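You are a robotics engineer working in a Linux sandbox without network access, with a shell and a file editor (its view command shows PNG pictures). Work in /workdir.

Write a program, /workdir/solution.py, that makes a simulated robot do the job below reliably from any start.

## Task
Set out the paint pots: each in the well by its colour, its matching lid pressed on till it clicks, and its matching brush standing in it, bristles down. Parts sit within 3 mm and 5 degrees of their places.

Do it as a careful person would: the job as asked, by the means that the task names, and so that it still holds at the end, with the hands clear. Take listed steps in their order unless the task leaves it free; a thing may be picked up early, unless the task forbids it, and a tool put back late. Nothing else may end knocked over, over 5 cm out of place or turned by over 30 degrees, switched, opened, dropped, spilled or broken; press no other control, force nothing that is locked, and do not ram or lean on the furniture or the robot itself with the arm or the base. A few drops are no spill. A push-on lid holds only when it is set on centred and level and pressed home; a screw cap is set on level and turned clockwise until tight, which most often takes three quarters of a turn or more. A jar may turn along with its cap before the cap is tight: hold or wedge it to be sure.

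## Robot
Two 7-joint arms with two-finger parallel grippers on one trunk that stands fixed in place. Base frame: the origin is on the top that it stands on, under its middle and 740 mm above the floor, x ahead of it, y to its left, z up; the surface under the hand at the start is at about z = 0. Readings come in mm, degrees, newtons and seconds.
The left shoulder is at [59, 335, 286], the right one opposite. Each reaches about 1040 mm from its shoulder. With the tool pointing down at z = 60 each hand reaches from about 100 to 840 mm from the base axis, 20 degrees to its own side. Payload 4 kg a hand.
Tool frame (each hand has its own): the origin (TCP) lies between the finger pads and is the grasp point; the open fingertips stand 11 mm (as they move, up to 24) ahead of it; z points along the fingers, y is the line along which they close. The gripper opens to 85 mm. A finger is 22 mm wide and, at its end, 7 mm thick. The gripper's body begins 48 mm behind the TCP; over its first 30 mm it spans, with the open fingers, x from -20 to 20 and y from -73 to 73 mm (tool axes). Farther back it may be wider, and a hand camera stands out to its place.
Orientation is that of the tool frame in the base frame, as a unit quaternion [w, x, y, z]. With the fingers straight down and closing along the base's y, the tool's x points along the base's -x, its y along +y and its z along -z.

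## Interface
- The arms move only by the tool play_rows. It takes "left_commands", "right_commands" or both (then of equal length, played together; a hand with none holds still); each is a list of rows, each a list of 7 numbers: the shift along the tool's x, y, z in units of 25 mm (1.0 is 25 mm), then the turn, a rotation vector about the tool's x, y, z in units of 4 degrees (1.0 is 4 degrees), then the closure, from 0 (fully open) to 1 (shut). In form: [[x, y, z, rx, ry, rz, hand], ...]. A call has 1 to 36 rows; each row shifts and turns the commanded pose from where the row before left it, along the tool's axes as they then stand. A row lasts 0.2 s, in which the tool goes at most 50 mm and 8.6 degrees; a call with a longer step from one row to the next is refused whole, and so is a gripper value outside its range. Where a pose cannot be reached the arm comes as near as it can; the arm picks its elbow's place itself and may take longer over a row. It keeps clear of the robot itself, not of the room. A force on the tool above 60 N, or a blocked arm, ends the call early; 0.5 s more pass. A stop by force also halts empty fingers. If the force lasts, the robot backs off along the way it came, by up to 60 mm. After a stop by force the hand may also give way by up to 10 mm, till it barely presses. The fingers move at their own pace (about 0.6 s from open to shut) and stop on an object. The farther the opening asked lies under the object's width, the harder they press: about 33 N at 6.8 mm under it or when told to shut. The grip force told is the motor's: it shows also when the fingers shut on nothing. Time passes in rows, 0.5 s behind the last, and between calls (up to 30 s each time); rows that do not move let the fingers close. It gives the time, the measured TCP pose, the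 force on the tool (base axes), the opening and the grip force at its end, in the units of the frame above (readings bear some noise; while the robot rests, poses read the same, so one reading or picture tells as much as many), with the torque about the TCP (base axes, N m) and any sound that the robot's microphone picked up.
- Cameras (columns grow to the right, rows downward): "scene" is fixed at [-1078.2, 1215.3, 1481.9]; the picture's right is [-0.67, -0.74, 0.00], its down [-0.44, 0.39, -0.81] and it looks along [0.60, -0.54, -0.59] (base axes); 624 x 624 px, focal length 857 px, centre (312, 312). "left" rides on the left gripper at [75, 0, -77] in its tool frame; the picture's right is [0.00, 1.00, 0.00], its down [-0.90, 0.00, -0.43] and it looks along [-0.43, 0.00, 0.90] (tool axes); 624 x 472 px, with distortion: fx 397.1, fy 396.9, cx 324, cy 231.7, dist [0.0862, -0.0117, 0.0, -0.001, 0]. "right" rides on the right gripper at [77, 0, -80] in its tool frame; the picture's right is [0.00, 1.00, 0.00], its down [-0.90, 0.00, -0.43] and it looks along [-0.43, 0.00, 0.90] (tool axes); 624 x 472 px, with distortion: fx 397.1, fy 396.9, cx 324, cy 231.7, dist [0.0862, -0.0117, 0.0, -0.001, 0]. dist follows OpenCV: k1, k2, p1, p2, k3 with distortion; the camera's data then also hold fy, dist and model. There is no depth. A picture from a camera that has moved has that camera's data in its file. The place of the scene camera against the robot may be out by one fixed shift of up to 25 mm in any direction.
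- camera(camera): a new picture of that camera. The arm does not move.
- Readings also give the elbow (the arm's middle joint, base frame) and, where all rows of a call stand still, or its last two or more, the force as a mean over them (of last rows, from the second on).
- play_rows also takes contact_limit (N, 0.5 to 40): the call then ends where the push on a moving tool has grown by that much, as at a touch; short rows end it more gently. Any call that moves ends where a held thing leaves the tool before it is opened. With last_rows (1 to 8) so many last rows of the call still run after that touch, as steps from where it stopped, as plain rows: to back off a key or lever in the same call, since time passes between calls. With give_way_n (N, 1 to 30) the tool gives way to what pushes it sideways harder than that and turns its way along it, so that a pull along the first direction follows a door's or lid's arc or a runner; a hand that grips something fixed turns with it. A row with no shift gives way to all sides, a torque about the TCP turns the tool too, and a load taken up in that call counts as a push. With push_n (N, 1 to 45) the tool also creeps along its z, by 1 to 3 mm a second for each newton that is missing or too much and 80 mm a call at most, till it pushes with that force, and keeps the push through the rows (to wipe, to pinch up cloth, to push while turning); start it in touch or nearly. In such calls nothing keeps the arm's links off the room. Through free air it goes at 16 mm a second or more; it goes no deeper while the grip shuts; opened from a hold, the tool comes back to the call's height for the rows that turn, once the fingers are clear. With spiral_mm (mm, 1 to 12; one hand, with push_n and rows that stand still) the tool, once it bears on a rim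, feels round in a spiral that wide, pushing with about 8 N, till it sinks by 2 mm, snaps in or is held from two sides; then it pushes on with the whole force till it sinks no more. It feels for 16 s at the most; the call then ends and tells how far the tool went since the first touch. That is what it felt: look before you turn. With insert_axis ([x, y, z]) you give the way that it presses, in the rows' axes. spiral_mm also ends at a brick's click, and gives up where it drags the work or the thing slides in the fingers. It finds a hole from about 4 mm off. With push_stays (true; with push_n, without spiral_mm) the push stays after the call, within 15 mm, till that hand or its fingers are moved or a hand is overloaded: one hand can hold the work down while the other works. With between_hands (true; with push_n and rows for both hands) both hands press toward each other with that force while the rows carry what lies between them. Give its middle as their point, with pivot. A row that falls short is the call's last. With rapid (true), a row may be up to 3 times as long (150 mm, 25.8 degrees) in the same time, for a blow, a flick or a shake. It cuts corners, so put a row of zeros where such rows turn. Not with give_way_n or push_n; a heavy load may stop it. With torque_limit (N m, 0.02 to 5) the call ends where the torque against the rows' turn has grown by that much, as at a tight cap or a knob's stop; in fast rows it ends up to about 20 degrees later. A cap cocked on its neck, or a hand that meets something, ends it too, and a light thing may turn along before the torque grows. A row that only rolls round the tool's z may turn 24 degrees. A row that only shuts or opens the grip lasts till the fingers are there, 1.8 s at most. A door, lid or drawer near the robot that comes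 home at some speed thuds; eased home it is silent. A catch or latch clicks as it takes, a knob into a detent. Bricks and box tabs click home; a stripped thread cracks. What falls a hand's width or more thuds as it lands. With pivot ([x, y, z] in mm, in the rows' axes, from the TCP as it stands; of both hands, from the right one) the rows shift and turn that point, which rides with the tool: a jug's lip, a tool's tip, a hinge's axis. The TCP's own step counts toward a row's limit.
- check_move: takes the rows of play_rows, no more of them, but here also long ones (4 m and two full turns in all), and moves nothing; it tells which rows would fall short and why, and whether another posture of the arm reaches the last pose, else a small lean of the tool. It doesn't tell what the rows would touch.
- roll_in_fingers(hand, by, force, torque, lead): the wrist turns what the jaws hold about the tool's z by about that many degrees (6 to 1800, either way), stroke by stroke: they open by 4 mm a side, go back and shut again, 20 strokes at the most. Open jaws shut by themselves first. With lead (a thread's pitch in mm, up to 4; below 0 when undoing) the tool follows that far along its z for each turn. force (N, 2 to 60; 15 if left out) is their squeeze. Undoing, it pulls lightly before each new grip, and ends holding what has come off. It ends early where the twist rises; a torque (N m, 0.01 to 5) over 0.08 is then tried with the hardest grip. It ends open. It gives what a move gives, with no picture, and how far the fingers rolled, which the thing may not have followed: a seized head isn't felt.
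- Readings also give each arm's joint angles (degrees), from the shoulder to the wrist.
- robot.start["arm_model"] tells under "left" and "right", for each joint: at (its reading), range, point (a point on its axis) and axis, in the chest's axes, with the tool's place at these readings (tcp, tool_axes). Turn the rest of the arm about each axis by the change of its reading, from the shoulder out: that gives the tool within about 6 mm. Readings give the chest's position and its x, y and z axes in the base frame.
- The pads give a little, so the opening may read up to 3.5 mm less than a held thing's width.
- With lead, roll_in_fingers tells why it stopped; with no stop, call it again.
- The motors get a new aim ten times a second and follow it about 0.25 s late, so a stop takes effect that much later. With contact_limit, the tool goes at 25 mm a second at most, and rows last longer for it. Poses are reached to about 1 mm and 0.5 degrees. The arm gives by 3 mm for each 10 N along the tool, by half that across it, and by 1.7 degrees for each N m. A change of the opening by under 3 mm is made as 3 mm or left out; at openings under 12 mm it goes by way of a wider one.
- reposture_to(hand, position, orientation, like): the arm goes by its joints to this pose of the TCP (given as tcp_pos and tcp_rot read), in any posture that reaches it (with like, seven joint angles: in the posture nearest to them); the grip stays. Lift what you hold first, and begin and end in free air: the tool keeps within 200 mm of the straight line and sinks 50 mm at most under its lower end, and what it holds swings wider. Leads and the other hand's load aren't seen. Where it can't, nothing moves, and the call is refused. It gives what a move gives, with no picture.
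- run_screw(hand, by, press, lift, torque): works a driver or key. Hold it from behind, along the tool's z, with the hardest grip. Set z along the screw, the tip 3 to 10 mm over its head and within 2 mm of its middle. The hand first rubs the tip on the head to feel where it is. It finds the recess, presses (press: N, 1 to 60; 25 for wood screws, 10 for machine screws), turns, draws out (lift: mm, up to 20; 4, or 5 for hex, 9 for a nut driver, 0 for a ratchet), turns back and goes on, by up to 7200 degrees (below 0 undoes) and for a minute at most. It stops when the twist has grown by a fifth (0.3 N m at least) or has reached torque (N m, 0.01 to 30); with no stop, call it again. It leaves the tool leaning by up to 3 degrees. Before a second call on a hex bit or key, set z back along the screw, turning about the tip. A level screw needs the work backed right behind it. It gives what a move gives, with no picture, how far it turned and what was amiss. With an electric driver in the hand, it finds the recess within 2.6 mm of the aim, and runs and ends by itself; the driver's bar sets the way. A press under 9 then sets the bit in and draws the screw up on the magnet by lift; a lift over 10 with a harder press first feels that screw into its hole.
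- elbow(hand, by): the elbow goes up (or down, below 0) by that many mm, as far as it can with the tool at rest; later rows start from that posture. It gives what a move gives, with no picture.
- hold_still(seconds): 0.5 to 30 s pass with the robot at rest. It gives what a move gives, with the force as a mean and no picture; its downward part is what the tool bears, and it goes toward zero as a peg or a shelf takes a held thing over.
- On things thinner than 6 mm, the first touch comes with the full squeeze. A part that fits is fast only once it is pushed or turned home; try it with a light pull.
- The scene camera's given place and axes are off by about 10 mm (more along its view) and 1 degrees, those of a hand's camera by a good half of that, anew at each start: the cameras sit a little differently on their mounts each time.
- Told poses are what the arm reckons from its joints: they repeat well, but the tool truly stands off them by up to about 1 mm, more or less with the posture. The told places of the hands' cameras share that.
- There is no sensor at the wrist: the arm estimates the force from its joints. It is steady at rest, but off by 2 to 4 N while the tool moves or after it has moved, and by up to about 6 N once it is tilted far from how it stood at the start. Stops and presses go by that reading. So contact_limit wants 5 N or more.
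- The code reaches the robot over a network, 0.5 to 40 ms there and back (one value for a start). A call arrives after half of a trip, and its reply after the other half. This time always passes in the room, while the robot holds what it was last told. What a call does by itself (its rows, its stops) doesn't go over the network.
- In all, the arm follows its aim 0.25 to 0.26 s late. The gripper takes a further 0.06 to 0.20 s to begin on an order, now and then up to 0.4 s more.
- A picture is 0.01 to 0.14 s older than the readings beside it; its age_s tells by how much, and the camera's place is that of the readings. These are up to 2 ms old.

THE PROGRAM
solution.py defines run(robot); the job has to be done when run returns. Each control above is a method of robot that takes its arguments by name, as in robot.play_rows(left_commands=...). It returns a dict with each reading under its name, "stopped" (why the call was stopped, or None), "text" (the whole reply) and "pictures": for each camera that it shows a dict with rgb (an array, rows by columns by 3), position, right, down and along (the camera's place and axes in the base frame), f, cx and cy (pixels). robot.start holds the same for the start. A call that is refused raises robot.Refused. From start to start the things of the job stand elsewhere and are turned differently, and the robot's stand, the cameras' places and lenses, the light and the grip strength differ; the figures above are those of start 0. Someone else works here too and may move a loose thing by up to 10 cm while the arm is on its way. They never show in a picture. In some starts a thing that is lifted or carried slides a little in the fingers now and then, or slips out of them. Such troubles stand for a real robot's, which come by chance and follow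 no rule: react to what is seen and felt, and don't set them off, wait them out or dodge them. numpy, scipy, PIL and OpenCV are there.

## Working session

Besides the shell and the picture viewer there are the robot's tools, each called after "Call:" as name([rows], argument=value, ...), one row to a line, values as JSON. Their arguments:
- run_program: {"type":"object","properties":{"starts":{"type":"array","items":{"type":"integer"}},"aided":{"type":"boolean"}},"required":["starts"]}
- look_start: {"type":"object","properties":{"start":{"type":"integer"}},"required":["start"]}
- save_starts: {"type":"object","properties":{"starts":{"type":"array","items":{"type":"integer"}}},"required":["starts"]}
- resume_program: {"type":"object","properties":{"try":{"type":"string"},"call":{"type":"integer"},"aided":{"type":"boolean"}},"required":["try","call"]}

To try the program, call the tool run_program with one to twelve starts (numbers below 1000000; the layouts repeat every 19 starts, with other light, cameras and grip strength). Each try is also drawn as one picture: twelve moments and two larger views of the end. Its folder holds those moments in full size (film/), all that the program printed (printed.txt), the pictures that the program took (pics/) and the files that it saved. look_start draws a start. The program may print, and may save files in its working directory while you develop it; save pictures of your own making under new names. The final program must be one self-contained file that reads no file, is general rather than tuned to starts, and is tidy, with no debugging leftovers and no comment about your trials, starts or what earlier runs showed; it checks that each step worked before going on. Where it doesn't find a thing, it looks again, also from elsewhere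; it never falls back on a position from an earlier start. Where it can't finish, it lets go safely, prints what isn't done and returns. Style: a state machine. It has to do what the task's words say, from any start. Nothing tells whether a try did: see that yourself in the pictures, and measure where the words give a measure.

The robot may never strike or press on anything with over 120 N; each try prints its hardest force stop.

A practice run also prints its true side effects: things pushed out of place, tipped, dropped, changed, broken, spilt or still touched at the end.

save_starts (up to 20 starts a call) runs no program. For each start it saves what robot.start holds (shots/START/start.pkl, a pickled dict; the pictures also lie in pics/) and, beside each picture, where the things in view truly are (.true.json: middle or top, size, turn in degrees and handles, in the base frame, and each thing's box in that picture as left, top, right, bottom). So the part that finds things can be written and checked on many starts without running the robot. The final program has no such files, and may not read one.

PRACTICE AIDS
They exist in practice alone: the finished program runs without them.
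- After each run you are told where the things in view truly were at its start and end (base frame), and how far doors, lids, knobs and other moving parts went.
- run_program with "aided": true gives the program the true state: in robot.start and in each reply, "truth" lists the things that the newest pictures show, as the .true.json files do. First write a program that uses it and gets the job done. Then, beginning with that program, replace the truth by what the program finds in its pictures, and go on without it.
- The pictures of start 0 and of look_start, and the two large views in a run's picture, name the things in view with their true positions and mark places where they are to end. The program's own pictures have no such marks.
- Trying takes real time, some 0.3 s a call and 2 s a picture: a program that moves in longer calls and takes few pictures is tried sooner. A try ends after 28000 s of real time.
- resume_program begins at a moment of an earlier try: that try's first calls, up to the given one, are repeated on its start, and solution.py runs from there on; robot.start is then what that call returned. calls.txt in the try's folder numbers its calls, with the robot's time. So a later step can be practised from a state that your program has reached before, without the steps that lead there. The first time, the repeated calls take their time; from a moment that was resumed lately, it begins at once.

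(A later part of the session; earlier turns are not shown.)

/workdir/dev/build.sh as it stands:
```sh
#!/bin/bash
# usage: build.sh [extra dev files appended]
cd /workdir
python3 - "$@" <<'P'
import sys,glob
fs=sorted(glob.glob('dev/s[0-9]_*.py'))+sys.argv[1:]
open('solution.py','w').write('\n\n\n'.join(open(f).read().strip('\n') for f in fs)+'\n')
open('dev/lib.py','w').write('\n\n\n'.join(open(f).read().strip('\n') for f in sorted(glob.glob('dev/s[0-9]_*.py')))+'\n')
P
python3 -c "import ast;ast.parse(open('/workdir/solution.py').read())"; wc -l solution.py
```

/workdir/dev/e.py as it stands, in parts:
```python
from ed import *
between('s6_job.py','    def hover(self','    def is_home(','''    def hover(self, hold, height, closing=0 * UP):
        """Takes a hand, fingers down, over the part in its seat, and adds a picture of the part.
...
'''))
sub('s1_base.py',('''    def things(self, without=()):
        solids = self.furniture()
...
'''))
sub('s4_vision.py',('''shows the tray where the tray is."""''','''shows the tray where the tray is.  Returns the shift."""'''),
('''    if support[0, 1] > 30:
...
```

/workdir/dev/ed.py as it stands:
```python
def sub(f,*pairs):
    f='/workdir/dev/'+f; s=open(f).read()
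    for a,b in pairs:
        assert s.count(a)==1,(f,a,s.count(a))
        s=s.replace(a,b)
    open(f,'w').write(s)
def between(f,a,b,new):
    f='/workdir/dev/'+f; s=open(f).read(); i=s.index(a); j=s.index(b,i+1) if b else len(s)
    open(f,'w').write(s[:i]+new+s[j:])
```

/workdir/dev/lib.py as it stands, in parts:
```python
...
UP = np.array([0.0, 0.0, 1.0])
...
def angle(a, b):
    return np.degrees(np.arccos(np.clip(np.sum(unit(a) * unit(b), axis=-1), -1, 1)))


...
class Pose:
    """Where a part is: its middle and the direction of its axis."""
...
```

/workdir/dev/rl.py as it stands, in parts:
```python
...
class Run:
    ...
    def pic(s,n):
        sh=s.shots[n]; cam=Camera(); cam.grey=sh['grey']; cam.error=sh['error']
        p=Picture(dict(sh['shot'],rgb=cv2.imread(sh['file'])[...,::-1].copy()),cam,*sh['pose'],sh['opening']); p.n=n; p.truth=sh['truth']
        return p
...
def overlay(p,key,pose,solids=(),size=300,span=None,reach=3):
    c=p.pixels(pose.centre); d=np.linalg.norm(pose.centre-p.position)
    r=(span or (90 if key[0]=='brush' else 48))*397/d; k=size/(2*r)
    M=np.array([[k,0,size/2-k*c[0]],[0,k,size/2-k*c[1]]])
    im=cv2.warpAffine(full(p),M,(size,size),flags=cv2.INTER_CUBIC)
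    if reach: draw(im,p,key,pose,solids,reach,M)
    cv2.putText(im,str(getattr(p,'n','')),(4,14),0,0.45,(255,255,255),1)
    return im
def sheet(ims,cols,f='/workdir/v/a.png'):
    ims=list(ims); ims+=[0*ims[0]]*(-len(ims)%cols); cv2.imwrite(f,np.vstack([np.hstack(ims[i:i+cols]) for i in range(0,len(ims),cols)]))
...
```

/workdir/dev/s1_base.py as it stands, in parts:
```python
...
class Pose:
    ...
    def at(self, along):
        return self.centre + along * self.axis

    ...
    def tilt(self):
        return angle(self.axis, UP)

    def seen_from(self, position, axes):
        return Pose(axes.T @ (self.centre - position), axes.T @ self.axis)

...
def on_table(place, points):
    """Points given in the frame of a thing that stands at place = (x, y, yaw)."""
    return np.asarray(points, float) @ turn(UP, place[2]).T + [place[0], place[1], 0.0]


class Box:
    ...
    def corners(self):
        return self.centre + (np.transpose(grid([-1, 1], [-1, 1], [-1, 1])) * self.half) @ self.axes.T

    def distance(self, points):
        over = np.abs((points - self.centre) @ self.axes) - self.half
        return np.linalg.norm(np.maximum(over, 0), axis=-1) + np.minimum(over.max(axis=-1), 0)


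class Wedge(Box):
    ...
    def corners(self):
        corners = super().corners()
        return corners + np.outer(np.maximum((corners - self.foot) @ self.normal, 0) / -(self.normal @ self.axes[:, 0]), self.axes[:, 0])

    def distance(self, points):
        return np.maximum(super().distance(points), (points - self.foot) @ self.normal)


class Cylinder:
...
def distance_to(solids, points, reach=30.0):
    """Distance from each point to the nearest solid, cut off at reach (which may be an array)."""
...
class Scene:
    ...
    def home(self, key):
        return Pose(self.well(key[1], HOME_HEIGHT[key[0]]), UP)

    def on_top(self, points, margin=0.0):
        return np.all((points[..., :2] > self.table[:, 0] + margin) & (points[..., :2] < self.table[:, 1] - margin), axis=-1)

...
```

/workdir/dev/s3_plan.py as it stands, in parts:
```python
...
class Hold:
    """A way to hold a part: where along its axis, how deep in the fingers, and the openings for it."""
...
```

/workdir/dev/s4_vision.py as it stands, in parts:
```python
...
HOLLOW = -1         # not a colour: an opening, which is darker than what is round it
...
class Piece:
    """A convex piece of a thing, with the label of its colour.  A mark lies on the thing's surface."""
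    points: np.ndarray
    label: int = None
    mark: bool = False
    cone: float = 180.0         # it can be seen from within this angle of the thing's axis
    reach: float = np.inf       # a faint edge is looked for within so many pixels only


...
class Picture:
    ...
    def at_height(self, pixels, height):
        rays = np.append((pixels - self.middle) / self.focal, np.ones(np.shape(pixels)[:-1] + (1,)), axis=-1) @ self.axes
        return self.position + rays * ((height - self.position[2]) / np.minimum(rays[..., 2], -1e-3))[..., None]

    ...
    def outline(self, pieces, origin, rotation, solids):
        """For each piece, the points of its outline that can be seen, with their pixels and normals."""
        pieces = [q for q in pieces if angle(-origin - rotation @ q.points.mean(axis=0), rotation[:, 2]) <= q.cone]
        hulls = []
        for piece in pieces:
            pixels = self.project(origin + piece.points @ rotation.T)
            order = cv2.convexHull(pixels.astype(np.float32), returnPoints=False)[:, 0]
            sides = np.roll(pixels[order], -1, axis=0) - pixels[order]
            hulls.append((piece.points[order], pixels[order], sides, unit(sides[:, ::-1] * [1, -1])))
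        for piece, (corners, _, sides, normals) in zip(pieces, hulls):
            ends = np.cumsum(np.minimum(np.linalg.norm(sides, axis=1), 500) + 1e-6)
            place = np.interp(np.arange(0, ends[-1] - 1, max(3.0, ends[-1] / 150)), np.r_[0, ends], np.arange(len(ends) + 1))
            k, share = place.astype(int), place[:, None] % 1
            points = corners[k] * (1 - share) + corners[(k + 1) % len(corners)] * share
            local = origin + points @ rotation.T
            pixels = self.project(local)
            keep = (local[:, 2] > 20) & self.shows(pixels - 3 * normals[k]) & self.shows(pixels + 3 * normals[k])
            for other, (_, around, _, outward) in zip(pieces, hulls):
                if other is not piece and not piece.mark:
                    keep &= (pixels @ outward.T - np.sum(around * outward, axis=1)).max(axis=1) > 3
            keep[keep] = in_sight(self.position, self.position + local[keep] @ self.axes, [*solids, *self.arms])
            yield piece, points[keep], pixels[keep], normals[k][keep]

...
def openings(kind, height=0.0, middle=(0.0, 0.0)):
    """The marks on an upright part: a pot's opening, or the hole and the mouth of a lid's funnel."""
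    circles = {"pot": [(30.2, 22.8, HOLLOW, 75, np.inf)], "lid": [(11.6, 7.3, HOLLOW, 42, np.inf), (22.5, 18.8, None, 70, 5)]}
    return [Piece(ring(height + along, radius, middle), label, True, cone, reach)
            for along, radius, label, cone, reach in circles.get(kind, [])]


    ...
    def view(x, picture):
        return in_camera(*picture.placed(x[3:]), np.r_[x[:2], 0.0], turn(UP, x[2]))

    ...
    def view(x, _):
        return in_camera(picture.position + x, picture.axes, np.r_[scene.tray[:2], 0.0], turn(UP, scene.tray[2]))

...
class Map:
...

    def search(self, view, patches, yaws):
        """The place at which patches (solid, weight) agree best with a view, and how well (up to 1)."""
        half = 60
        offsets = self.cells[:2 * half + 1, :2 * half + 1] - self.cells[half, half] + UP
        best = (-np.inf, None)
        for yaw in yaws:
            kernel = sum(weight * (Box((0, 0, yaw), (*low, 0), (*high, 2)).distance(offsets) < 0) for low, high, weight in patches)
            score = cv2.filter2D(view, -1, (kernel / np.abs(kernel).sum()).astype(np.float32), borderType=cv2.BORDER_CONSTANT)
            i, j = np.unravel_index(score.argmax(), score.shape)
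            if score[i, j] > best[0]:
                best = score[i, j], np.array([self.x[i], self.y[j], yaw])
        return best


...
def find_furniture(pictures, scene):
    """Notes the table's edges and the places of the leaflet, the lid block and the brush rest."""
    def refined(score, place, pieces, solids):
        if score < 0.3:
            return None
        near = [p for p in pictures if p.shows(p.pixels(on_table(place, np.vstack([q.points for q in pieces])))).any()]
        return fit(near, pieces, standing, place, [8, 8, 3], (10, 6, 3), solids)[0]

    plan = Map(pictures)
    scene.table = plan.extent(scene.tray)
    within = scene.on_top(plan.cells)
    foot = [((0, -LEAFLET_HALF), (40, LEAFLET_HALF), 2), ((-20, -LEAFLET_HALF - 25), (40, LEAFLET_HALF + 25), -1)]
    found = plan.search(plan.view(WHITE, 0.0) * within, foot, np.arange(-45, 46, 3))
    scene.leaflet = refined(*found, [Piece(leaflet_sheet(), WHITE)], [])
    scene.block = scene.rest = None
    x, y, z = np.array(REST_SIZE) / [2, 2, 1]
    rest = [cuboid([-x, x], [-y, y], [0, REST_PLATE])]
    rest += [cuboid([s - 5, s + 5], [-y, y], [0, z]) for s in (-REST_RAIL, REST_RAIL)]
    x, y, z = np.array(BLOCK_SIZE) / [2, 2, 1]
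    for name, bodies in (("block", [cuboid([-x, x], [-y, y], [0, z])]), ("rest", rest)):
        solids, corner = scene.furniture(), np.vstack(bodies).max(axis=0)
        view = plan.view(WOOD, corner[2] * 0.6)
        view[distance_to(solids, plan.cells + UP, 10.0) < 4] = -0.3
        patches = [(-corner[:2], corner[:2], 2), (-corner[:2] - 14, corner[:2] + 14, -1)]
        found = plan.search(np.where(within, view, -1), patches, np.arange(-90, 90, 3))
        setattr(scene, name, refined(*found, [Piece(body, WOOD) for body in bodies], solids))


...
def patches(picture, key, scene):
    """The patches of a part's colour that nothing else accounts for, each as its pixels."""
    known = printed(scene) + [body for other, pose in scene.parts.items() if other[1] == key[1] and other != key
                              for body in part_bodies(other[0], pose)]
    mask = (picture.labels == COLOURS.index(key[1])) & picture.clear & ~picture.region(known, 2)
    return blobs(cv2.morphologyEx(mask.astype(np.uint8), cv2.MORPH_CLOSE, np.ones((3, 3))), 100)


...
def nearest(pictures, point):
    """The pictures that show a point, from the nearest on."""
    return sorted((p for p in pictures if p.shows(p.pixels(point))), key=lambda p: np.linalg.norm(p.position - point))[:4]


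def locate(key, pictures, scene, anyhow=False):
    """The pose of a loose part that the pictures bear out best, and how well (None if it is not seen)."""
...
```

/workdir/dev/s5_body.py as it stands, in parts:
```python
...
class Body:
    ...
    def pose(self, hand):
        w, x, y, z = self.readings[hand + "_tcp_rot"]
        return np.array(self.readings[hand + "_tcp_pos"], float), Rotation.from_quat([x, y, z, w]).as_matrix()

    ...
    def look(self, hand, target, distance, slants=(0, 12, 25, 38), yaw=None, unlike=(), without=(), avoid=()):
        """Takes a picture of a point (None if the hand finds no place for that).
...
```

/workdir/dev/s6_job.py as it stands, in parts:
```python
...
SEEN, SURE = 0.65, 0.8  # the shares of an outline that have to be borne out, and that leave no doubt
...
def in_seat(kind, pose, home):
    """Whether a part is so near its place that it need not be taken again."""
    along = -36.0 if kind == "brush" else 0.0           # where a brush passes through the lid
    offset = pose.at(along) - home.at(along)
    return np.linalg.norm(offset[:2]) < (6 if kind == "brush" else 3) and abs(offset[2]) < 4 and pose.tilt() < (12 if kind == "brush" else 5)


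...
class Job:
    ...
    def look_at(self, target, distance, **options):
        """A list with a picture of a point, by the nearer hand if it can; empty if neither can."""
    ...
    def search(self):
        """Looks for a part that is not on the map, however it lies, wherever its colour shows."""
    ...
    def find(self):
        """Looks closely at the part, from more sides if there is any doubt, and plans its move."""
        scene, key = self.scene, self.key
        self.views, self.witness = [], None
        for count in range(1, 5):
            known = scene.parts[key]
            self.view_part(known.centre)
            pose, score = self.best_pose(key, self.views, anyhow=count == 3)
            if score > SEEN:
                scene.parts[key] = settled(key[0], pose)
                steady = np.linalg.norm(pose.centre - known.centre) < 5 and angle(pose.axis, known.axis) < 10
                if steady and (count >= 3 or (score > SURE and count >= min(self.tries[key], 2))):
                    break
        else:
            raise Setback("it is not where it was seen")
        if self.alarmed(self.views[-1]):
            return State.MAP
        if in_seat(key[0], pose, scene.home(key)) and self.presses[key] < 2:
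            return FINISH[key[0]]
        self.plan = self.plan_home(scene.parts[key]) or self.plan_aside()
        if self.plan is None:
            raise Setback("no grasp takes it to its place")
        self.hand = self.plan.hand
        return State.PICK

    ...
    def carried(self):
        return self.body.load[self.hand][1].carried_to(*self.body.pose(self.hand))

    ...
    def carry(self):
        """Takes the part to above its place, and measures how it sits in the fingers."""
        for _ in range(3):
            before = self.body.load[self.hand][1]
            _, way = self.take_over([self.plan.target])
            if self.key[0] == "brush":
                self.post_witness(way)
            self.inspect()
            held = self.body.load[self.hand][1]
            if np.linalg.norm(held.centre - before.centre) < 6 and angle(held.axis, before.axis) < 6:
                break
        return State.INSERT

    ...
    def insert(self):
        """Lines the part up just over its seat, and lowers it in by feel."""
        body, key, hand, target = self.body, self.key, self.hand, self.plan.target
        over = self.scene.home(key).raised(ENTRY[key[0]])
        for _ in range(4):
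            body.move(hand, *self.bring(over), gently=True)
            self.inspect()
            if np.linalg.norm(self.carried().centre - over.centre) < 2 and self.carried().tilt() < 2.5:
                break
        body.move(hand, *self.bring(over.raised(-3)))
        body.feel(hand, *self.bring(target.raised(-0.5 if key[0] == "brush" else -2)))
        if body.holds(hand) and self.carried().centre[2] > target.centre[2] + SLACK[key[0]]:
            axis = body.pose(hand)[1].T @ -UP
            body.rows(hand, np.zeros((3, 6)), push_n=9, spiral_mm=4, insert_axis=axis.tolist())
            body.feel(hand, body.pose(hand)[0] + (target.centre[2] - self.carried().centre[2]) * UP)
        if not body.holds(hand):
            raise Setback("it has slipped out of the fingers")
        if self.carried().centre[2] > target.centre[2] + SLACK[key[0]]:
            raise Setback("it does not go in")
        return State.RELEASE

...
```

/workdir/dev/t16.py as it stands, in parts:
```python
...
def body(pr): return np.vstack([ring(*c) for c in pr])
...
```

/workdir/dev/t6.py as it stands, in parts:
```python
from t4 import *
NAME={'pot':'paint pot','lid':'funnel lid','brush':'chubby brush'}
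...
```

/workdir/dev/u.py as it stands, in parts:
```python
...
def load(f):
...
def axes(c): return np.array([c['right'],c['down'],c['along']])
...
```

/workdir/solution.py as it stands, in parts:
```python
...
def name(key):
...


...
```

```bash
cd /workdir/dev; cat rl.py ov.py; grep -v '^  #' ../runs/023_start306/log.txt | grep -v -e register -e locate | cut -c1-170 | sed -n 38,90p
```

```text
import pickle,glob,os,sys,cv2,numpy as np
sys.path.insert(0,'/workdir/dev')
from lib import *
np.set_printoptions(precision=1,suppress=True,linewidth=200)
NAME={'pot':'paint pot','lid':'funnel lid','brush':'chubby brush'}
class Run:
    def __init__(s,pat):
        s.dir=sorted(glob.glob('/workdir/runs/'+pat+'*'))[-1]
        s.d=pickle.load(open(s.dir+'/dbg.pkl','rb'))
        fs=[f for f in sorted(glob.glob(s.dir+'/pics/*.png'),key=lambda f:int(os.path.basename(f).split('_')[0])) if not os.path.basename(f).startswith('000_')]
        s.shots={}
        for sh,f in zip(s.d['shots'],fs): sh['file']=f; s.shots[sh['n']]=sh
        s.scene=Scene(**{k:v for k,v in s.d['scene'].items() if k!='parts'})
        s.scene.parts={k:Pose(**v) for k,v in s.d['scene']['parts'].items()}
    def pic(s,n):
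        sh=s.shots[n]; cam=Camera(); cam.grey=sh['grey']; cam.error=sh['error']
        p=Picture(dict(sh['shot'],rgb=cv2.imread(sh['file'])[...,::-1].copy()),cam,*sh['pose'],sh['opening']); p.n=n; p.truth=sh['truth']
        return p
    def true(s,n,key): return s.shots[n]['truth'].get(key[1]+' '+NAME[key[0]])
def full(p):
    return (np.clip(p.rgb*0.5,0,1)**0.7*255).astype(np.uint8)[...,::-1].copy()
def draw(im,p,key,pose,solids=(),reach=3,M=None):
    M=np.array([[1,0,0],[0,1,0.]]) if M is None else M
    o,R=in_camera(p.position,p.axes,pose.centre,swing(UP,pose.axis))
    pts,edge,nrm,found=p.edges(part_pieces(key),o,R,reach,solids)
    for u,e,f in zip(p.project(o+pts@R.T),edge,found):
        cv2.circle(im,tuple(np.round((M@np.r_[u,1])*4).astype(int)),3,(255,255,255) if f else (255,0,255),-1,cv2.LINE_AA,2)
        if f: cv2.circle(im,tuple(np.round((M@np.r_[e,1])*4).astype(int)),3,(255,255,0),-1,cv2.LINE_AA,2)
    return im
def overlay(p,key,pose,solids=(),size=300,span=None,reach=3):
    c=p.pixels(pose.centre); d=np.linalg.norm(pose.centre-p.position)
    r=(span or (90 if key[0]=='brush' else 48))*397/d; k=size/(2*r)
    M=np.array([[k,0,size/2-k*c[0]],[0,k,size/2-k*c[1]]])
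    im=cv2.warpAffine(full(p),M,(size,size),flags=cv2.INTER_CUBIC)
    if reach: draw(im,p,key,pose,solids,reach,M)
    cv2.putText(im,str(getattr(p,'n','')),(4,14),0,0.45,(255,255,255),1)
    return im
def sheet(ims,cols,f='/workdir/v/a.png'):
    ims=list(ims); ims+=[0*ims[0]]*(-len(ims)%cols); cv2.imwrite(f,np.vstack([np.hstack(ims[i:i+cols]) for i in range(0,len(ims),cols)]))
if __name__=='__main__':   # rl.py run scale cols n...
    r=Run(sys.argv[1]); sc=float(sys.argv[2]); ims=[]
    for n in sys.argv[4:]:
        im=cv2.resize(cv2.imread(r.shots[int(n)]['file']),None,fx=sc,fy=sc,interpolation=cv2.INTER_AREA); cv2.putText(im,n,(4,14),0,0.5,(255,255,255),1); ims.append(im)
    sheet(ims,int(sys.argv[3]))
from t6 import *
def overlay(p,key,pose,solids,size=300,span=None,reach=3):
    c=p.pixels(pose.centre); d=np.linalg.norm(pose.centre-p.position)
    r=(span or (90 if key[0]=='brush' else 48))*397/d; k=size/(2*r)
    M=np.array([[k,0,size/2-k*c[0]],[0,k,size/2-k*c[1]]])
    im=cv2.warpAffine((np.clip(p.rgb*0.5,0,1)**0.7*255).astype(np.uint8)[...,::-1].copy(),M,(size,size),flags=cv2.INTER_CUBIC)
    o,R=in_camera(p.position,p.axes,pose.centre,swing(UP,pose.axis))
    pts,edge,nrm,found=p.edges(part_pieces(key),o,R,reach,solids)
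    for u,e,f in zip(p.project(o+pts@R.T),edge,found):
        cv2.circle(im,tuple(np.round((M@np.r_[u,1])*4).astype(int)),3,(255,255,255) if f else (255,0,255),-1,cv2.LINE_AA,2)
        if f: cv2.circle(im,tuple(np.round((M@np.r_[e,1])*4).astype(int)),3,(255,255,0),-1,cv2.LINE_AA,2)
    return im
def sheet(ims,cols,f='/workdir/v/a.png'):
    ims=list(ims); ims+=[0*ims[0]]*(-len(ims)%cols); cv2.imwrite(f,np.vstack([np.hstack(ims[i:i+cols]) for i in range(0,len(ims),cols)]))
if __name__=='__main__':
    s,th,scene,pics,info=survey('/workdir/runs/008_start3'); ims=[]
    for key in [('pot',c) for c in COLOURS]+[('lid','red'),('lid','yellow')]:
        t=th[key[1]+' '+NAME[key[0]]]; pose=Pose(np.array(t['centre']),UP)
        near=sorted((p for p in pics if p.shows(p.pixels(pose.centre))), key=lambda p: np.linalg.norm(p.position - pose.centre))
        ims+=[overlay(p,key,pose,scene.things(),reach=4) for p in near[:3]]
    sheet(ims,5)
CHOOSE  cpu 137
FIND ('lid', 'green') cpu 137
   plan right -6 -15 lean -120.0 cost 14.4 to [ 440. -300.   29.]
PICK ('lid', 'green') cpu 200
   pick ('lid', 'green') pics [537, 540, 543, 550] at [484.4 261.7  18.6] ax [ -3.4   2.2 -57.2] moved [-0.   0.3  0.6] 0.9 score 0.74
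LAY ('lid', 'green') cpu 200
   inspect ('lid', 'green') pics [559] at [ 444.6 -300.6  117.2] ax [-48.5  27.9  12.3] moved [ 4.5 -1.  -0.7] 1.4 score 0.88 ERR [-0.4  1.4 -0.8] tilt 79
CHOOSE  cpu 201
FIND ('lid', 'green') cpu 201
   seated ('lid', 'green') pics [572] at [306.8 -22.2  45. ] ax [-0.4  0.6 57.3] moved [-2.8 -2.8 -5.5] 0.7 score 0.55 ERR [-144.2  278.8   25. ] tilt 60
   plan left 16 -14.5 lean 0.0 cost 2.4 to [309.6 -19.4  50.5]
PICK ('lid', 'green') cpu 203
   pick ('lid', 'green') pics [569, 572, 575, 578, 584] at [ 450.6 -300.6   20.4] ax [-43.4  24.   28.7] moved [-0.1 -0.   0.4] 0.1 score 0.91 ERR [-0.4  0.4  0.4] tilt 6
CARRY ('lid', 'green') cpu 203
   inspect ('lid', 'green') pics [592] at [310.  -19.  115.4] ax [ 0.1 -0.2 57.3] moved [ 0.9  0.2 -1.1] 0.3 score 0.86 ERR [-0.   1.   0.4] tilt 0
INSERT ('lid', 'green') cpu 203
   inspect ('lid', 'green') pics [595] at [310.4 -19.7  67.1] ax [-0.3 -0.  57.3] moved [-0.  -0.3  1.4] 0.3 score 0.83 ERR [0.4 0.3 0.1] tilt 0
RELEASE ('lid', 'green') cpu 204
PRESS ('lid', 'green') cpu 204
   seated ('lid', 'green') pics [604] at [310.1 -19.   52.2] ax [ 0.   0.  57.3] moved [0.5 0.4 1.7] 0.1 score 0.90 ERR [0.1 0.  1.2] tilt 0
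CHECK ('lid', 'green') cpu 204
   seated ('lid', 'green') pics [612] at [310.6 -19.6  50.8] ax [-0.1  0.  57.3] moved [ 1.  -0.2  0.3] 0.1 score 0.90 ERR [0.6 0.4 0.8] tilt 0
CHOOSE  cpu 204
FIND ('lid', 'blue') cpu 204
   plan left 16 -14.5 lean 0.0 cost 2.8 to [309.5 -99.4  50.5]
PICK ('lid', 'blue') cpu 204
   pick ('lid', 'blue') pics [617, 623] at [448.6 -67.8  29.9] ax [ 0.2  0.  57.3] moved [-0.  -0.6  1.4] 0.2 score 0.89 ERR [-0.4  0.2  0.9] tilt 0
CARRY ('lid', 'blue') cpu 204
   inspect ('lid', 'blue') pics [630] at [309.1 -99.3 116.7] ax [-0.1 -0.1 57.3] moved [-0.6  0.2  0.2] 0.2 score 0.90 ERR [-0.9  0.7  0.7] tilt 0
INSERT ('lid', 'blue') cpu 205
   inspect ('lid', 'blue') pics [633] at [308.9 -99.6  66.4] ax [-0.2 -0.2 57.3] moved [-0.1 -0.4  1. ] 0.2 score 0.86 ERR [-1.1  0.4  0.4] tilt 0
RELEASE ('lid', 'blue') cpu 205
PRESS ('lid', 'blue') cpu 205
   seated ('lid', 'blue') pics [641] at [308.7 -99.3  51.9] ax [ 0.6 -0.1 57.3] moved [-0.8  0.1  1.4] 0.6 score 0.86 ERR [-1.3 -0.3  0.9] tilt 0
CHECK ('lid', 'blue') cpu 205
   seated ('lid', 'blue') pics [649] at [309.  -99.7  50.4] ax [ 0.4 -0.1 57.3] moved [-0.5 -0.3 -0.1] 0.4 score 0.84 ERR [-1.   0.3  0.4] tilt 0
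CHOOSE  cpu 205
FIND ('lid', 'yellow') cpu 205
  SETBACK it is not where it was seen
RECOVER ('lid', 'yellow') cpu 212
MAP ('lid', 'yellow') cpu 212
[ -60.  792. -580.  620.] [439.8 -29.   12.5] [ 257.2 -340.8   29.7] [556.9 -71.3   5.7] {'rbrush': ([294.0, -405.0, 24.0], 89), 'gbrush': ([269.0, -361.0, 24.0], 89), 'b
CHOOSE  cpu 219
FIND ('lid', 'yellow') cpu 219
  SETBACK it is not where it was seen
RECOVER ('lid', 'yellow') cpu 226
MAP ('lid', 'yellow') cpu 226
[ -56.  792. -580.  620.] [439.9 -29.   12.5] [ 257.4 -341.1   29.6] [557.5 -70.6   5.6] {'rbrush': ([294.0, -405.0, 24.0], 90), 'ybrush': ([220.0, -274.0, 24.0], 89), 'g
CHOOSE  cpu 234
FIND ('lid', 'yellow') cpu 234
  SETBACK it is not where it was seen
RECOVER ('lid', 'yellow') cpu 241
MAP ('lid', 'yellow') cpu 241
```

```bash
cd /workdir/dev; cat > t33.py <<'E'
from rl import *
r=Run('023'); ims=[]
for n in (333,336,339,342): ims.append(overlay(r.pic(n),('lid','yellow'),Pose(np.array([502,-408.3,22.5]),-UP),size=330))
for n in (537,540,543,550): ims.append(overlay(r.pic(n),('lid','green'),Pose(np.array([483.3,261.7,22.5]),-UP),size=330))
sheet(ims,4)
E
python3 t33.py
```

```text
(no output)
```

View /workdir/v/a.png

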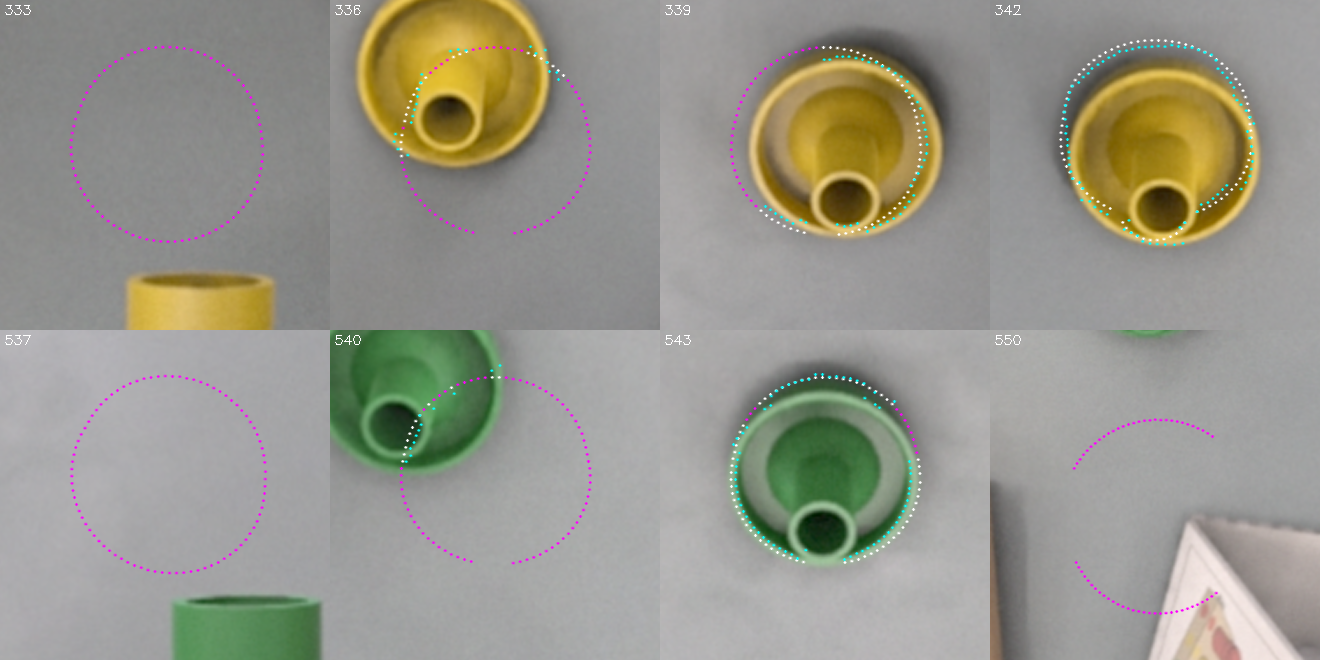

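```bash
cd /workdir/dev; ls ../runs/023_start306/pics | head -8; ls ../runs/023_start306/pics | wc -l; python3 - <<'E'
from ed import *
sub('rl.py',("zip(s.d['shots'],fs)","zip(s.d['shots'],fs[-len(s.d['shots']):])"))
E
python3 t33.py
```

```text
1006_right.json
1006_right.png
1012_left.json
1012_left.png
1016_left.json
1016_left.png
1029_left.json
1029_left.png
360
```

View /workdir/v/a.png

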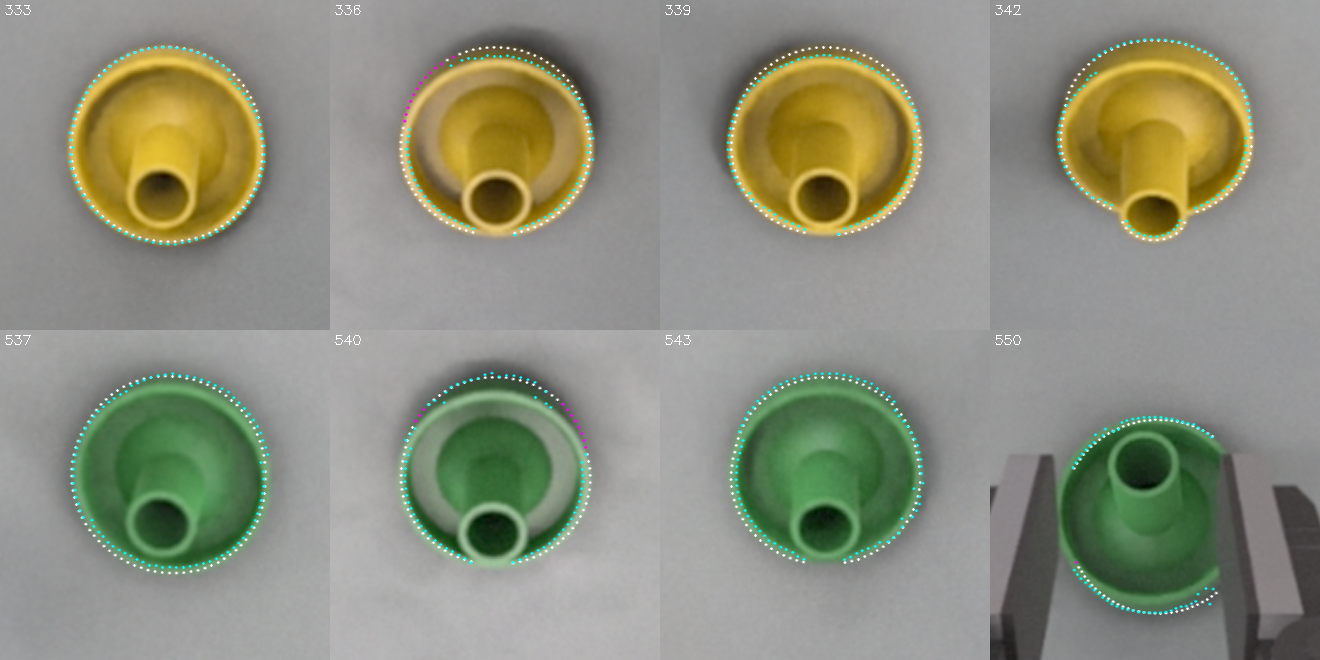

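```bash
cd /workdir/dev; python3 - <<'E'
from ed import *
sub('s4_vision.py',
('''    cone: float = 180.0         # it can be seen from within this angle of the thing's axis
''','''    cone: float = 180.0         # it can be seen from within this angle of the thing's axis (below 0: of its other end)
'''),
('''        pieces = [q for q in pieces if angle(-origin - rotation @ q.points.mean(axis=0), rotation[:, 2]) <= q.cone]
''','''        pieces = [q for q in pieces if angle(-origin - rotation @ q.points.mean(axis=0), q.cone * rotation[:, 2]) <= abs(q.cone)]
'''),
('''    """The marks on an upright part: a pot's opening, or the hole and the mouth of a lid's funnel."""
    circles = {"pot": [(30.2, 22.8, HOLLOW, 75, np.inf)], "lid": [(11.6, 7.3, HOLLOW, 42, np.inf), (22.5, 18.8, None, 70, 5)]}
''','''    """The marks on an upright part: a pot's opening, or the mouth, the hole and the spout of a lid's funnel."""
    circles = {"pot": [(30.2, 22.8, HOLLOW, 75, np.inf)],
               "lid": [(22.5, 18.8, None, 70, 5), (11.6, 7.3, HOLLOW, 42, np.inf), (-22.5, 7.3, HOLLOW, -55, np.inf)]}
'''))
E
./build.sh >/dev/null; cat > t34.py <<'E'
from rl import *
r=Run('023'); ims=[]; sc=r.scene
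for key,ns in ((('lid','yellow'),(333,336,339,342)),(('lid','yellow'),(391,394,397,401)),(('lid','yellow'),(448,451,454,458)),(('lid','green'),(537,540,543,550))):
    P=[r.pic(n) for n in ns]; sc.parts={}
    for k in range(1,5):
        p,s=locate(key,P[:k],sc); print(key,k,p.centre,p.axis*57.3,round(s,2))
    p,s=locate(key,P[:3],sc,True); print(' any',p.centre,p.axis*57.3,round(s,2))
    ims+=[overlay(q,key,p,size=250) for q in P]
sheet(ims,4)
E
python3 t34.py
```

```text
('lid', 'yellow') 1 [ 501.9 -408.    24.3] [  0.1  -0.1 -57.3] 0.91
('lid', 'yellow') 2 [ 502.2 -408.6   23. ] [  0.5  -0.2 -57.3] 0.66
('lid', 'yellow') 3 [ 502.2 -408.8   22.1] [  0.9  -0.6 -57.3] 0.68
('lid', 'yellow') 4 [ 502.  -408.8   22.3] [  0.   -0.7 -57.3] 0.67
 any [ 502.2 -408.9   21.8] [  0.9  -0.8 -57.3] 0.7
('lid', 'yellow') 1 [ 502.3 -408.9   21.7] [  1.3   0.5 -57.3] 0.85
('lid', 'yellow') 2 [ 502.2 -408.7   21.3] [  1.5  -0.6 -57.3] 0.61
('lid', 'yellow') 3 [ 502.1 -408.8   21.6] [  0.2  -1.4 -57.3] 0.7
('lid', 'yellow') 4 [ 501.9 -408.7   22.2] [ -0.2  -0.8 -57.3] 0.71
 any [ 502.1 -408.8   21.3] [  0.3  -1.5 -57.3] 0.7
('lid', 'yellow') 1 [ 502.4 -408.8   21.6] [  1.4   0.6 -57.3] 0.84
('lid', 'yellow') 2 [ 502.2 -408.6   21.4] [  1.6  -0.2 -57.3] 0.62
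('lid', 'yellow') 3 [ 502.1 -408.8   21.4] [  0.3  -1.4 -57.3] 0.7
('lid', 'yellow') 4 [ 501.9 -408.6   22.2] [ -0.1  -0.6 -57.3] 0.69
 any [ 502.1 -408.8   21. ] [  0.4  -1.7 -57.3] 0.71
('lid', 'green') 1 [483.1 262.1  19.9] [ -1.1  -1.9 -57.3] 0.84
('lid', 'green') 2 [482.8 262.   20.5] [ -0.1  -2.  -57.3] 0.71
('lid', 'green') 3 [483.1 262.1  19.9] [ -0.2  -0.9 -57.3] 0.68
('lid', 'green') 4 [483.3 262.6  21.2] [ -0.5  -1.2 -57.3] 0.66
 any [483.1 262.1  18.9] [ -0.4  -0.8 -57.3] 0.68
```

```bash
cd /workdir; dev/build.sh; cat > dev/lint.py <<'E'
import ast,re,collections
src=open('/workdir/solution.py').read(); T=ast.parse(src)
loads=collections.Counter()
for n in ast.walk(T):
    if isinstance(n,ast.Name) and isinstance(n.ctx,ast.Load): loads[n.id]+=1
    if isinstance(n,ast.Attribute) and isinstance(n.ctx,ast.Load): loads[n.attr]+=1
for n in ast.walk(T):
    if isinstance(n,(ast.FunctionDef,ast.ClassDef)) and not loads[n.name] and not n.name.startswith('__') and not loads[n.name.upper()]: print('unused def',n.name)
    if isinstance(n,(ast.Import,ast.ImportFrom)):
        for a in n.names:
            if not loads[a.asname or a.name]: print('unused import',a.name)
    if isinstance(n,ast.Attribute) and isinstance(n.ctx,ast.Store) and not loads[n.attr]: print('unused attr',n.attr,n.lineno)
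    if isinstance(n,ast.AnnAssign) and not loads[n.target.id]: print('unused field',n.target.id)
    if isinstance(n,ast.FunctionDef):
        L={x.id for x in ast.walk(n) if isinstance(x,ast.Name) and isinstance(x.ctx,ast.Load)}
        S={x.id for x in ast.walk(n) if isinstance(x,ast.Name) and isinstance(x.ctx,ast.Store)}|{a.arg for a in n.args.args}
        for v in S-L-{'_','self'}: print('unused local',n.name,v)
for n in T.body:
    if isinstance(n,ast.Assign):
        for x in ast.walk(n):
            if isinstance(x,ast.Name) and isinstance(x.ctx,ast.Store) and not loads[x.id]: print('unused const',x.id)
print(collections.Counter(min(len(l)//10*10,150) for l in src.split('\n') if len(l)>=120))
for i,l in enumerate(src.split('\n')):
    if len(l)>130: print(i+1,len(l),l.strip())
E
python3 dev/lint.py
```

```text
1912 solution.py
Counter({120: 30, 130: 11, 140: 3})
138 137 return corners + np.outer(np.maximum((corners - self.foot) @ self.normal, 0) / -(self.normal @ self.axes[:, 0]), self.axes[:, 0])
425 132 "brush": [Hold(*place, 11, 0, 32) for place in ((22, -11, 0.0), (62, -11, 0.6), (0, -11, 0.8), (22, -21, 1.0), (45, -21, 1.2))],
429 146 "lid": [Hold(16, -16, 1.5, 56.7, 50, 64), Hold(16, -19, 3.0, 56.7, 50, 64), Hold(-6, -15, 2.0, 17.6, 8, 27), Hold(-6, -20, 2.5, 17.6, 8, 27)],
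946 131 kernel = sum(weight * (Box((0, 0, yaw), (*low, 0), (*high, 2)).distance(offsets) < 0) for low, high, weight in patches)
1074 134 found = [(len(blob), picture.at_height(blob.mean(axis=0), 25.0)) for picture in pictures for blob in patches(picture, key, scene)]
1132 135 if any(np.linalg.norm(pose.centre - old.centre) < 12 and angle(pose.axis, old.axis) < (15 if anyhow else 35) for old in tried):
1214 142 swaying = [Cylinder(pose.centre, pose.at(88), 16) for key, pose in self.scene.parts.items() if key[0] == "brush" and pose.tilt() < 20]
1417 141 return np.linalg.norm(offset[:2]) < (6 if kind == "brush" else 3) and abs(offset[2]) < 4 and pose.tilt() < (12 if kind == "brush" else 5)
1462 133 picture = body.look(hand, (x, y, 0) if scene.tray is None else on_table(scene.tray, UP), 450, (0, 12, 25), 30 * side)
1507 138 self.survey += self.look_at(target, 430, slants=(25, 12, 38, 0), unlike=[p.axes[2] for p in nearest(self.survey, target)[:1]])
1613 133 merit = distance_to(solids, spots, 170.0) - 0.15 * np.hypot(x - 380, np.abs(y) - 200) - 1000 * ~self.scene.on_top(spots, 110)
```

```bash
cd /workdir/dev; cp -r /workdir/dev /workdir/v/dev_ctx6_backup 2>/dev/null; python3 - <<'E'
from ed import *
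sub('s1_base.py',
('''        corners = super().corners()
        return corners + np.outer(np.maximum((corners - self.foot) @ self.normal, 0) / -(self.normal @ self.axes[:, 0]), self.axes[:, 0])
''','''        corners, back = super().corners(), self.axes[:, 0]
        return corners - np.outer(np.maximum((corners - self.foot) @ self.normal, 0) / (self.normal @ back), back)
'''))
sub('s3_plan.py',
('''    "brush": [Hold(*place, 11, 0, 32) for place in ((22, -11, 0.0), (62, -11, 0.6), (0, -11, 0.8), (22, -21, 1.0), (45, -21, 1.2))],
''','''    "brush": [Hold(*place, 11, 0, 32)
              for place in ((22, -11, 0.0), (62, -11, 0.6), (0, -11, 0.8), (22, -21, 1.0), (45, -21, 1.2))],
'''),
('''    "lid": [Hold(16, -16, 1.5, 56.7, 50, 64), Hold(16, -19, 3.0, 56.7, 50, 64), Hold(-6, -15, 2.0, 17.6, 8, 27), Hold(-6, -20, 2.5, 17.6, 8, 27)],
''','''    "lid": [Hold(16, -16, 1.5, 56.7, 50, 64), Hold(16, -19, 3.0, 56.7, 50, 64),
            Hold(-6, -15, 2.0, 17.6, 8, 27), Hold(-6, -20, 2.5, 17.6, 8, 27)],
'''))
sub('s4_vision.py',
('''    def search(self, view, patches, yaws):
        """The place at which patches (solid, weight) agree best with a view, and how well (up to 1)."""
''','''    def search(self, view, pattern, yaws):
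        """How well (up to 1), and where, a pattern of rectangles (low, high, weight) agrees best with a view."""
'''),
('''            kernel = sum(weight * (Box((0, 0, yaw), (*low, 0), (*high, 2)).distance(offsets) < 0) for low, high, weight in patches)
''','''            kernel = sum(weight * (Box((0, 0, yaw), (*low, 0), (*high, 2)).distance(offsets) < 0)
                         for low, high, weight in pattern)
'''),
('''    for name, bodies in (("block"''','''    for thing, bodies in (("block"'''),
('''        patches = [(-corner[:2], corner[:2], 2), (-corner[:2] - 14, corner[:2] + 14, -1)]
        found = plan.search(np.where(within, view, -1), patches, np.arange(-90, 90, 3))
        setattr(scene, name, ''','''        pattern = [(-corner[:2], corner[:2], 2), (-corner[:2] - 14, corner[:2] + 14, -1)]
        found = plan.search(np.where(within, view, -1), pattern, np.arange(-90, 90, 3))
        setattr(scene, thing, '''),
('''    found = [(len(blob), picture.at_height(blob.mean(axis=0), 25.0)) for picture in pictures for blob in patches(picture, key, scene)]
''','''    found = [(len(blob), picture.at_height(blob.mean(axis=0), 25.0))
             for picture in pictures for blob in patches(picture, key, scene)]
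'''),
('''        if any(np.linalg.norm(pose.centre - old.centre) < 12 and angle(pose.axis, old.axis) < (15 if anyhow else 35) for old in tried):
''','''        if any(pose.is_near(old, 12, 15 if anyhow else 35) for old in tried):
'''))
sub('s1_base.py',
('''    def seen_from(self, position, axes):
''','''    def is_near(self, other, distance, degrees):
        return np.linalg.norm(self.centre - other.centre) < distance and angle(self.axis, other.axis) < degrees

    def seen_from(self, position, axes):
'''))
sub('s5_body.py',
('''        swaying = [Cylinder(pose.centre, pose.at(88), 16) for key, pose in self.scene.parts.items() if key[0] == "brush" and pose.tilt() < 20]
''','''        swaying = [Cylinder(pose.centre, pose.at(88), 16) for key, pose in self.scene.parts.items()
                   if key[0] == "brush" and pose.tilt() < 20]
'''))
sub('s6_job.py',
('''    along = -36.0 if kind == "brush" else 0.0           # where a brush passes through the lid
    offset = pose.at(along) - home.at(along)
    return np.linalg.norm(offset[:2]) < (6 if kind == "brush" else 3) and abs(offset[2]) < 4 and pose.tilt() < (12 if kind == "brush" else 5)
''','''    along, play, lean = (-36.0, 6, 12) if kind == "brush" else (0.0, 3, 5)      # a brush is judged at the lid's hole
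    offset = pose.at(along) - home.at(along)
    return np.linalg.norm(offset[:2]) < play and abs(offset[2]) < 4 and pose.tilt() < lean
'''),
('''                picture = body.look(hand, (x, y, 0) if scene.tray is None else on_table(scene.tray, UP), 450, (0, 12, 25), 30 * side)
''','''                target = (x, y, 0) if scene.tray is None else on_table(scene.tray, UP)
                picture = body.look(hand, target, 450, (0, 12, 25), 30 * side)
'''),
('''            self.survey += self.look_at(target, 430, slants=(25, 12, 38, 0), unlike=[p.axes[2] for p in nearest(self.survey, target)[:1]])
''','''            before = [picture.axes[2] for picture in nearest(self.survey, target)[:1]]
            self.survey += self.look_at(target, 430, slants=(25, 12, 38, 0), unlike=before)
'''),
('''        merit = distance_to(solids, spots, 170.0) - 0.15 * np.hypot(x - 380, np.abs(y) - 200) - 1000 * ~self.scene.on_top(spots, 110)
''','''        merit = distance_to(solids, spots, 170.0) - 0.15 * np.hypot(x - 380, np.abs(y) - 200)
        merit -= 1000 * ~self.scene.on_top(spots, 110)
'''),
('''                steady = np.linalg.norm(pose.centre - known.centre) < 5 and angle(pose.axis, known.axis) < 10
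                if steady and (count >= 3 or (score > SURE and count >= min(self.tries[key], 2))):
''','''                sure = count >= 3 or (score > SURE and count >= min(self.tries[key], 2))
                if sure and pose.is_near(known, 5, 10):
'''),
('''            held = self.body.load[self.hand][1]
            if np.linalg.norm(held.centre - before.centre) < 6 and angle(held.axis, before.axis) < 6:
''','''            if self.body.load[self.hand][1].is_near(before, 6, 6):
'''),
('''            if np.linalg.norm(self.carried().centre - over.centre) < 2 and self.carried().tilt() < 2.5:
''','''            if self.carried().is_near(over, 2, 2.5):
'''))
E
cd ..; dev/build.sh; python3 dev/lint.py; awk 'length>125{print NR": "$0}' solution.py
```

```text
1922 solution.py
Counter({120: 30, 130: 3})
633:     for label, low, high, least in ((RED, -20, 11, 0.45), (YELLOW, 36.5, 60, 0.66), (GREEN, 64, 138, 0.3), (BLUE, 218, 256, 0.3)):
731:         pieces = [q for q in pieces if angle(-origin - rotation @ q.points.mean(axis=0), q.cone * rotation[:, 2]) <= abs(q.cone)]
770:                 found &= (reach <= 5) & (sample(member, pixels[:, None] - [[4], [8], [14]] * normals[:, None]).max(axis=1) > 0.5)
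778:                 strength[coloured] = (np.einsum("nkc,nc->nk", slope, step) * (np.abs(steps - steps[best, None]) <= 2.5))[coloured]
953:             score = cv2.filter2D(view, -1, (kernel / np.abs(kernel).sum()).astype(np.float32), borderType=cv2.BORDER_CONSTANT)
1013:         pieces += [Piece(turned([(-59, 5.3), (-35, 5.3)])), Piece(turned([(-80, 2), (-76, 4), (-68, 5.2), (-59, 4.6)]), WOOD)]
1114:         found += [(misfit[k], Pose(centres[k], frames[k, :, 2])) for k in np.flatnonzero((misfit < 6) & scene.on_top(centres))]
1162:             found = measure(key, Pose(home.at(foot) - foot * axis, axis), near, solids, [3, 3, 0.7 if brush else 3, 3, 3], 14)
1353:         angles, direction, yaws, cost = viewpoints(self.arms[hand], target, distance, self.obstacles(hand) + list(avoid), slants)
1616:         return plan_move(self.body.arms, {hand: self.solids_for(hand) for hand in HANDS}, kind, HOLDS[kind], pose, targets, limit)
1632:         onward = [(pose, self.plan_home(pose.raised(-part_points(kind, pose)[:, 2].min()), 9.0)) for pose in self.free_places()]
1633:         plan = plan_move(self.body.arms, {hand: self.solids_for(hand) for hand in HANDS}, kind, HOLDS[kind] + SPARE_HOLDS[kind],
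1897:             self.views += self.look_at(on_table(scene.tray, (0, y, 90)), 330, slants=(45, 38, 55, 25), without=list(scene.done),
```

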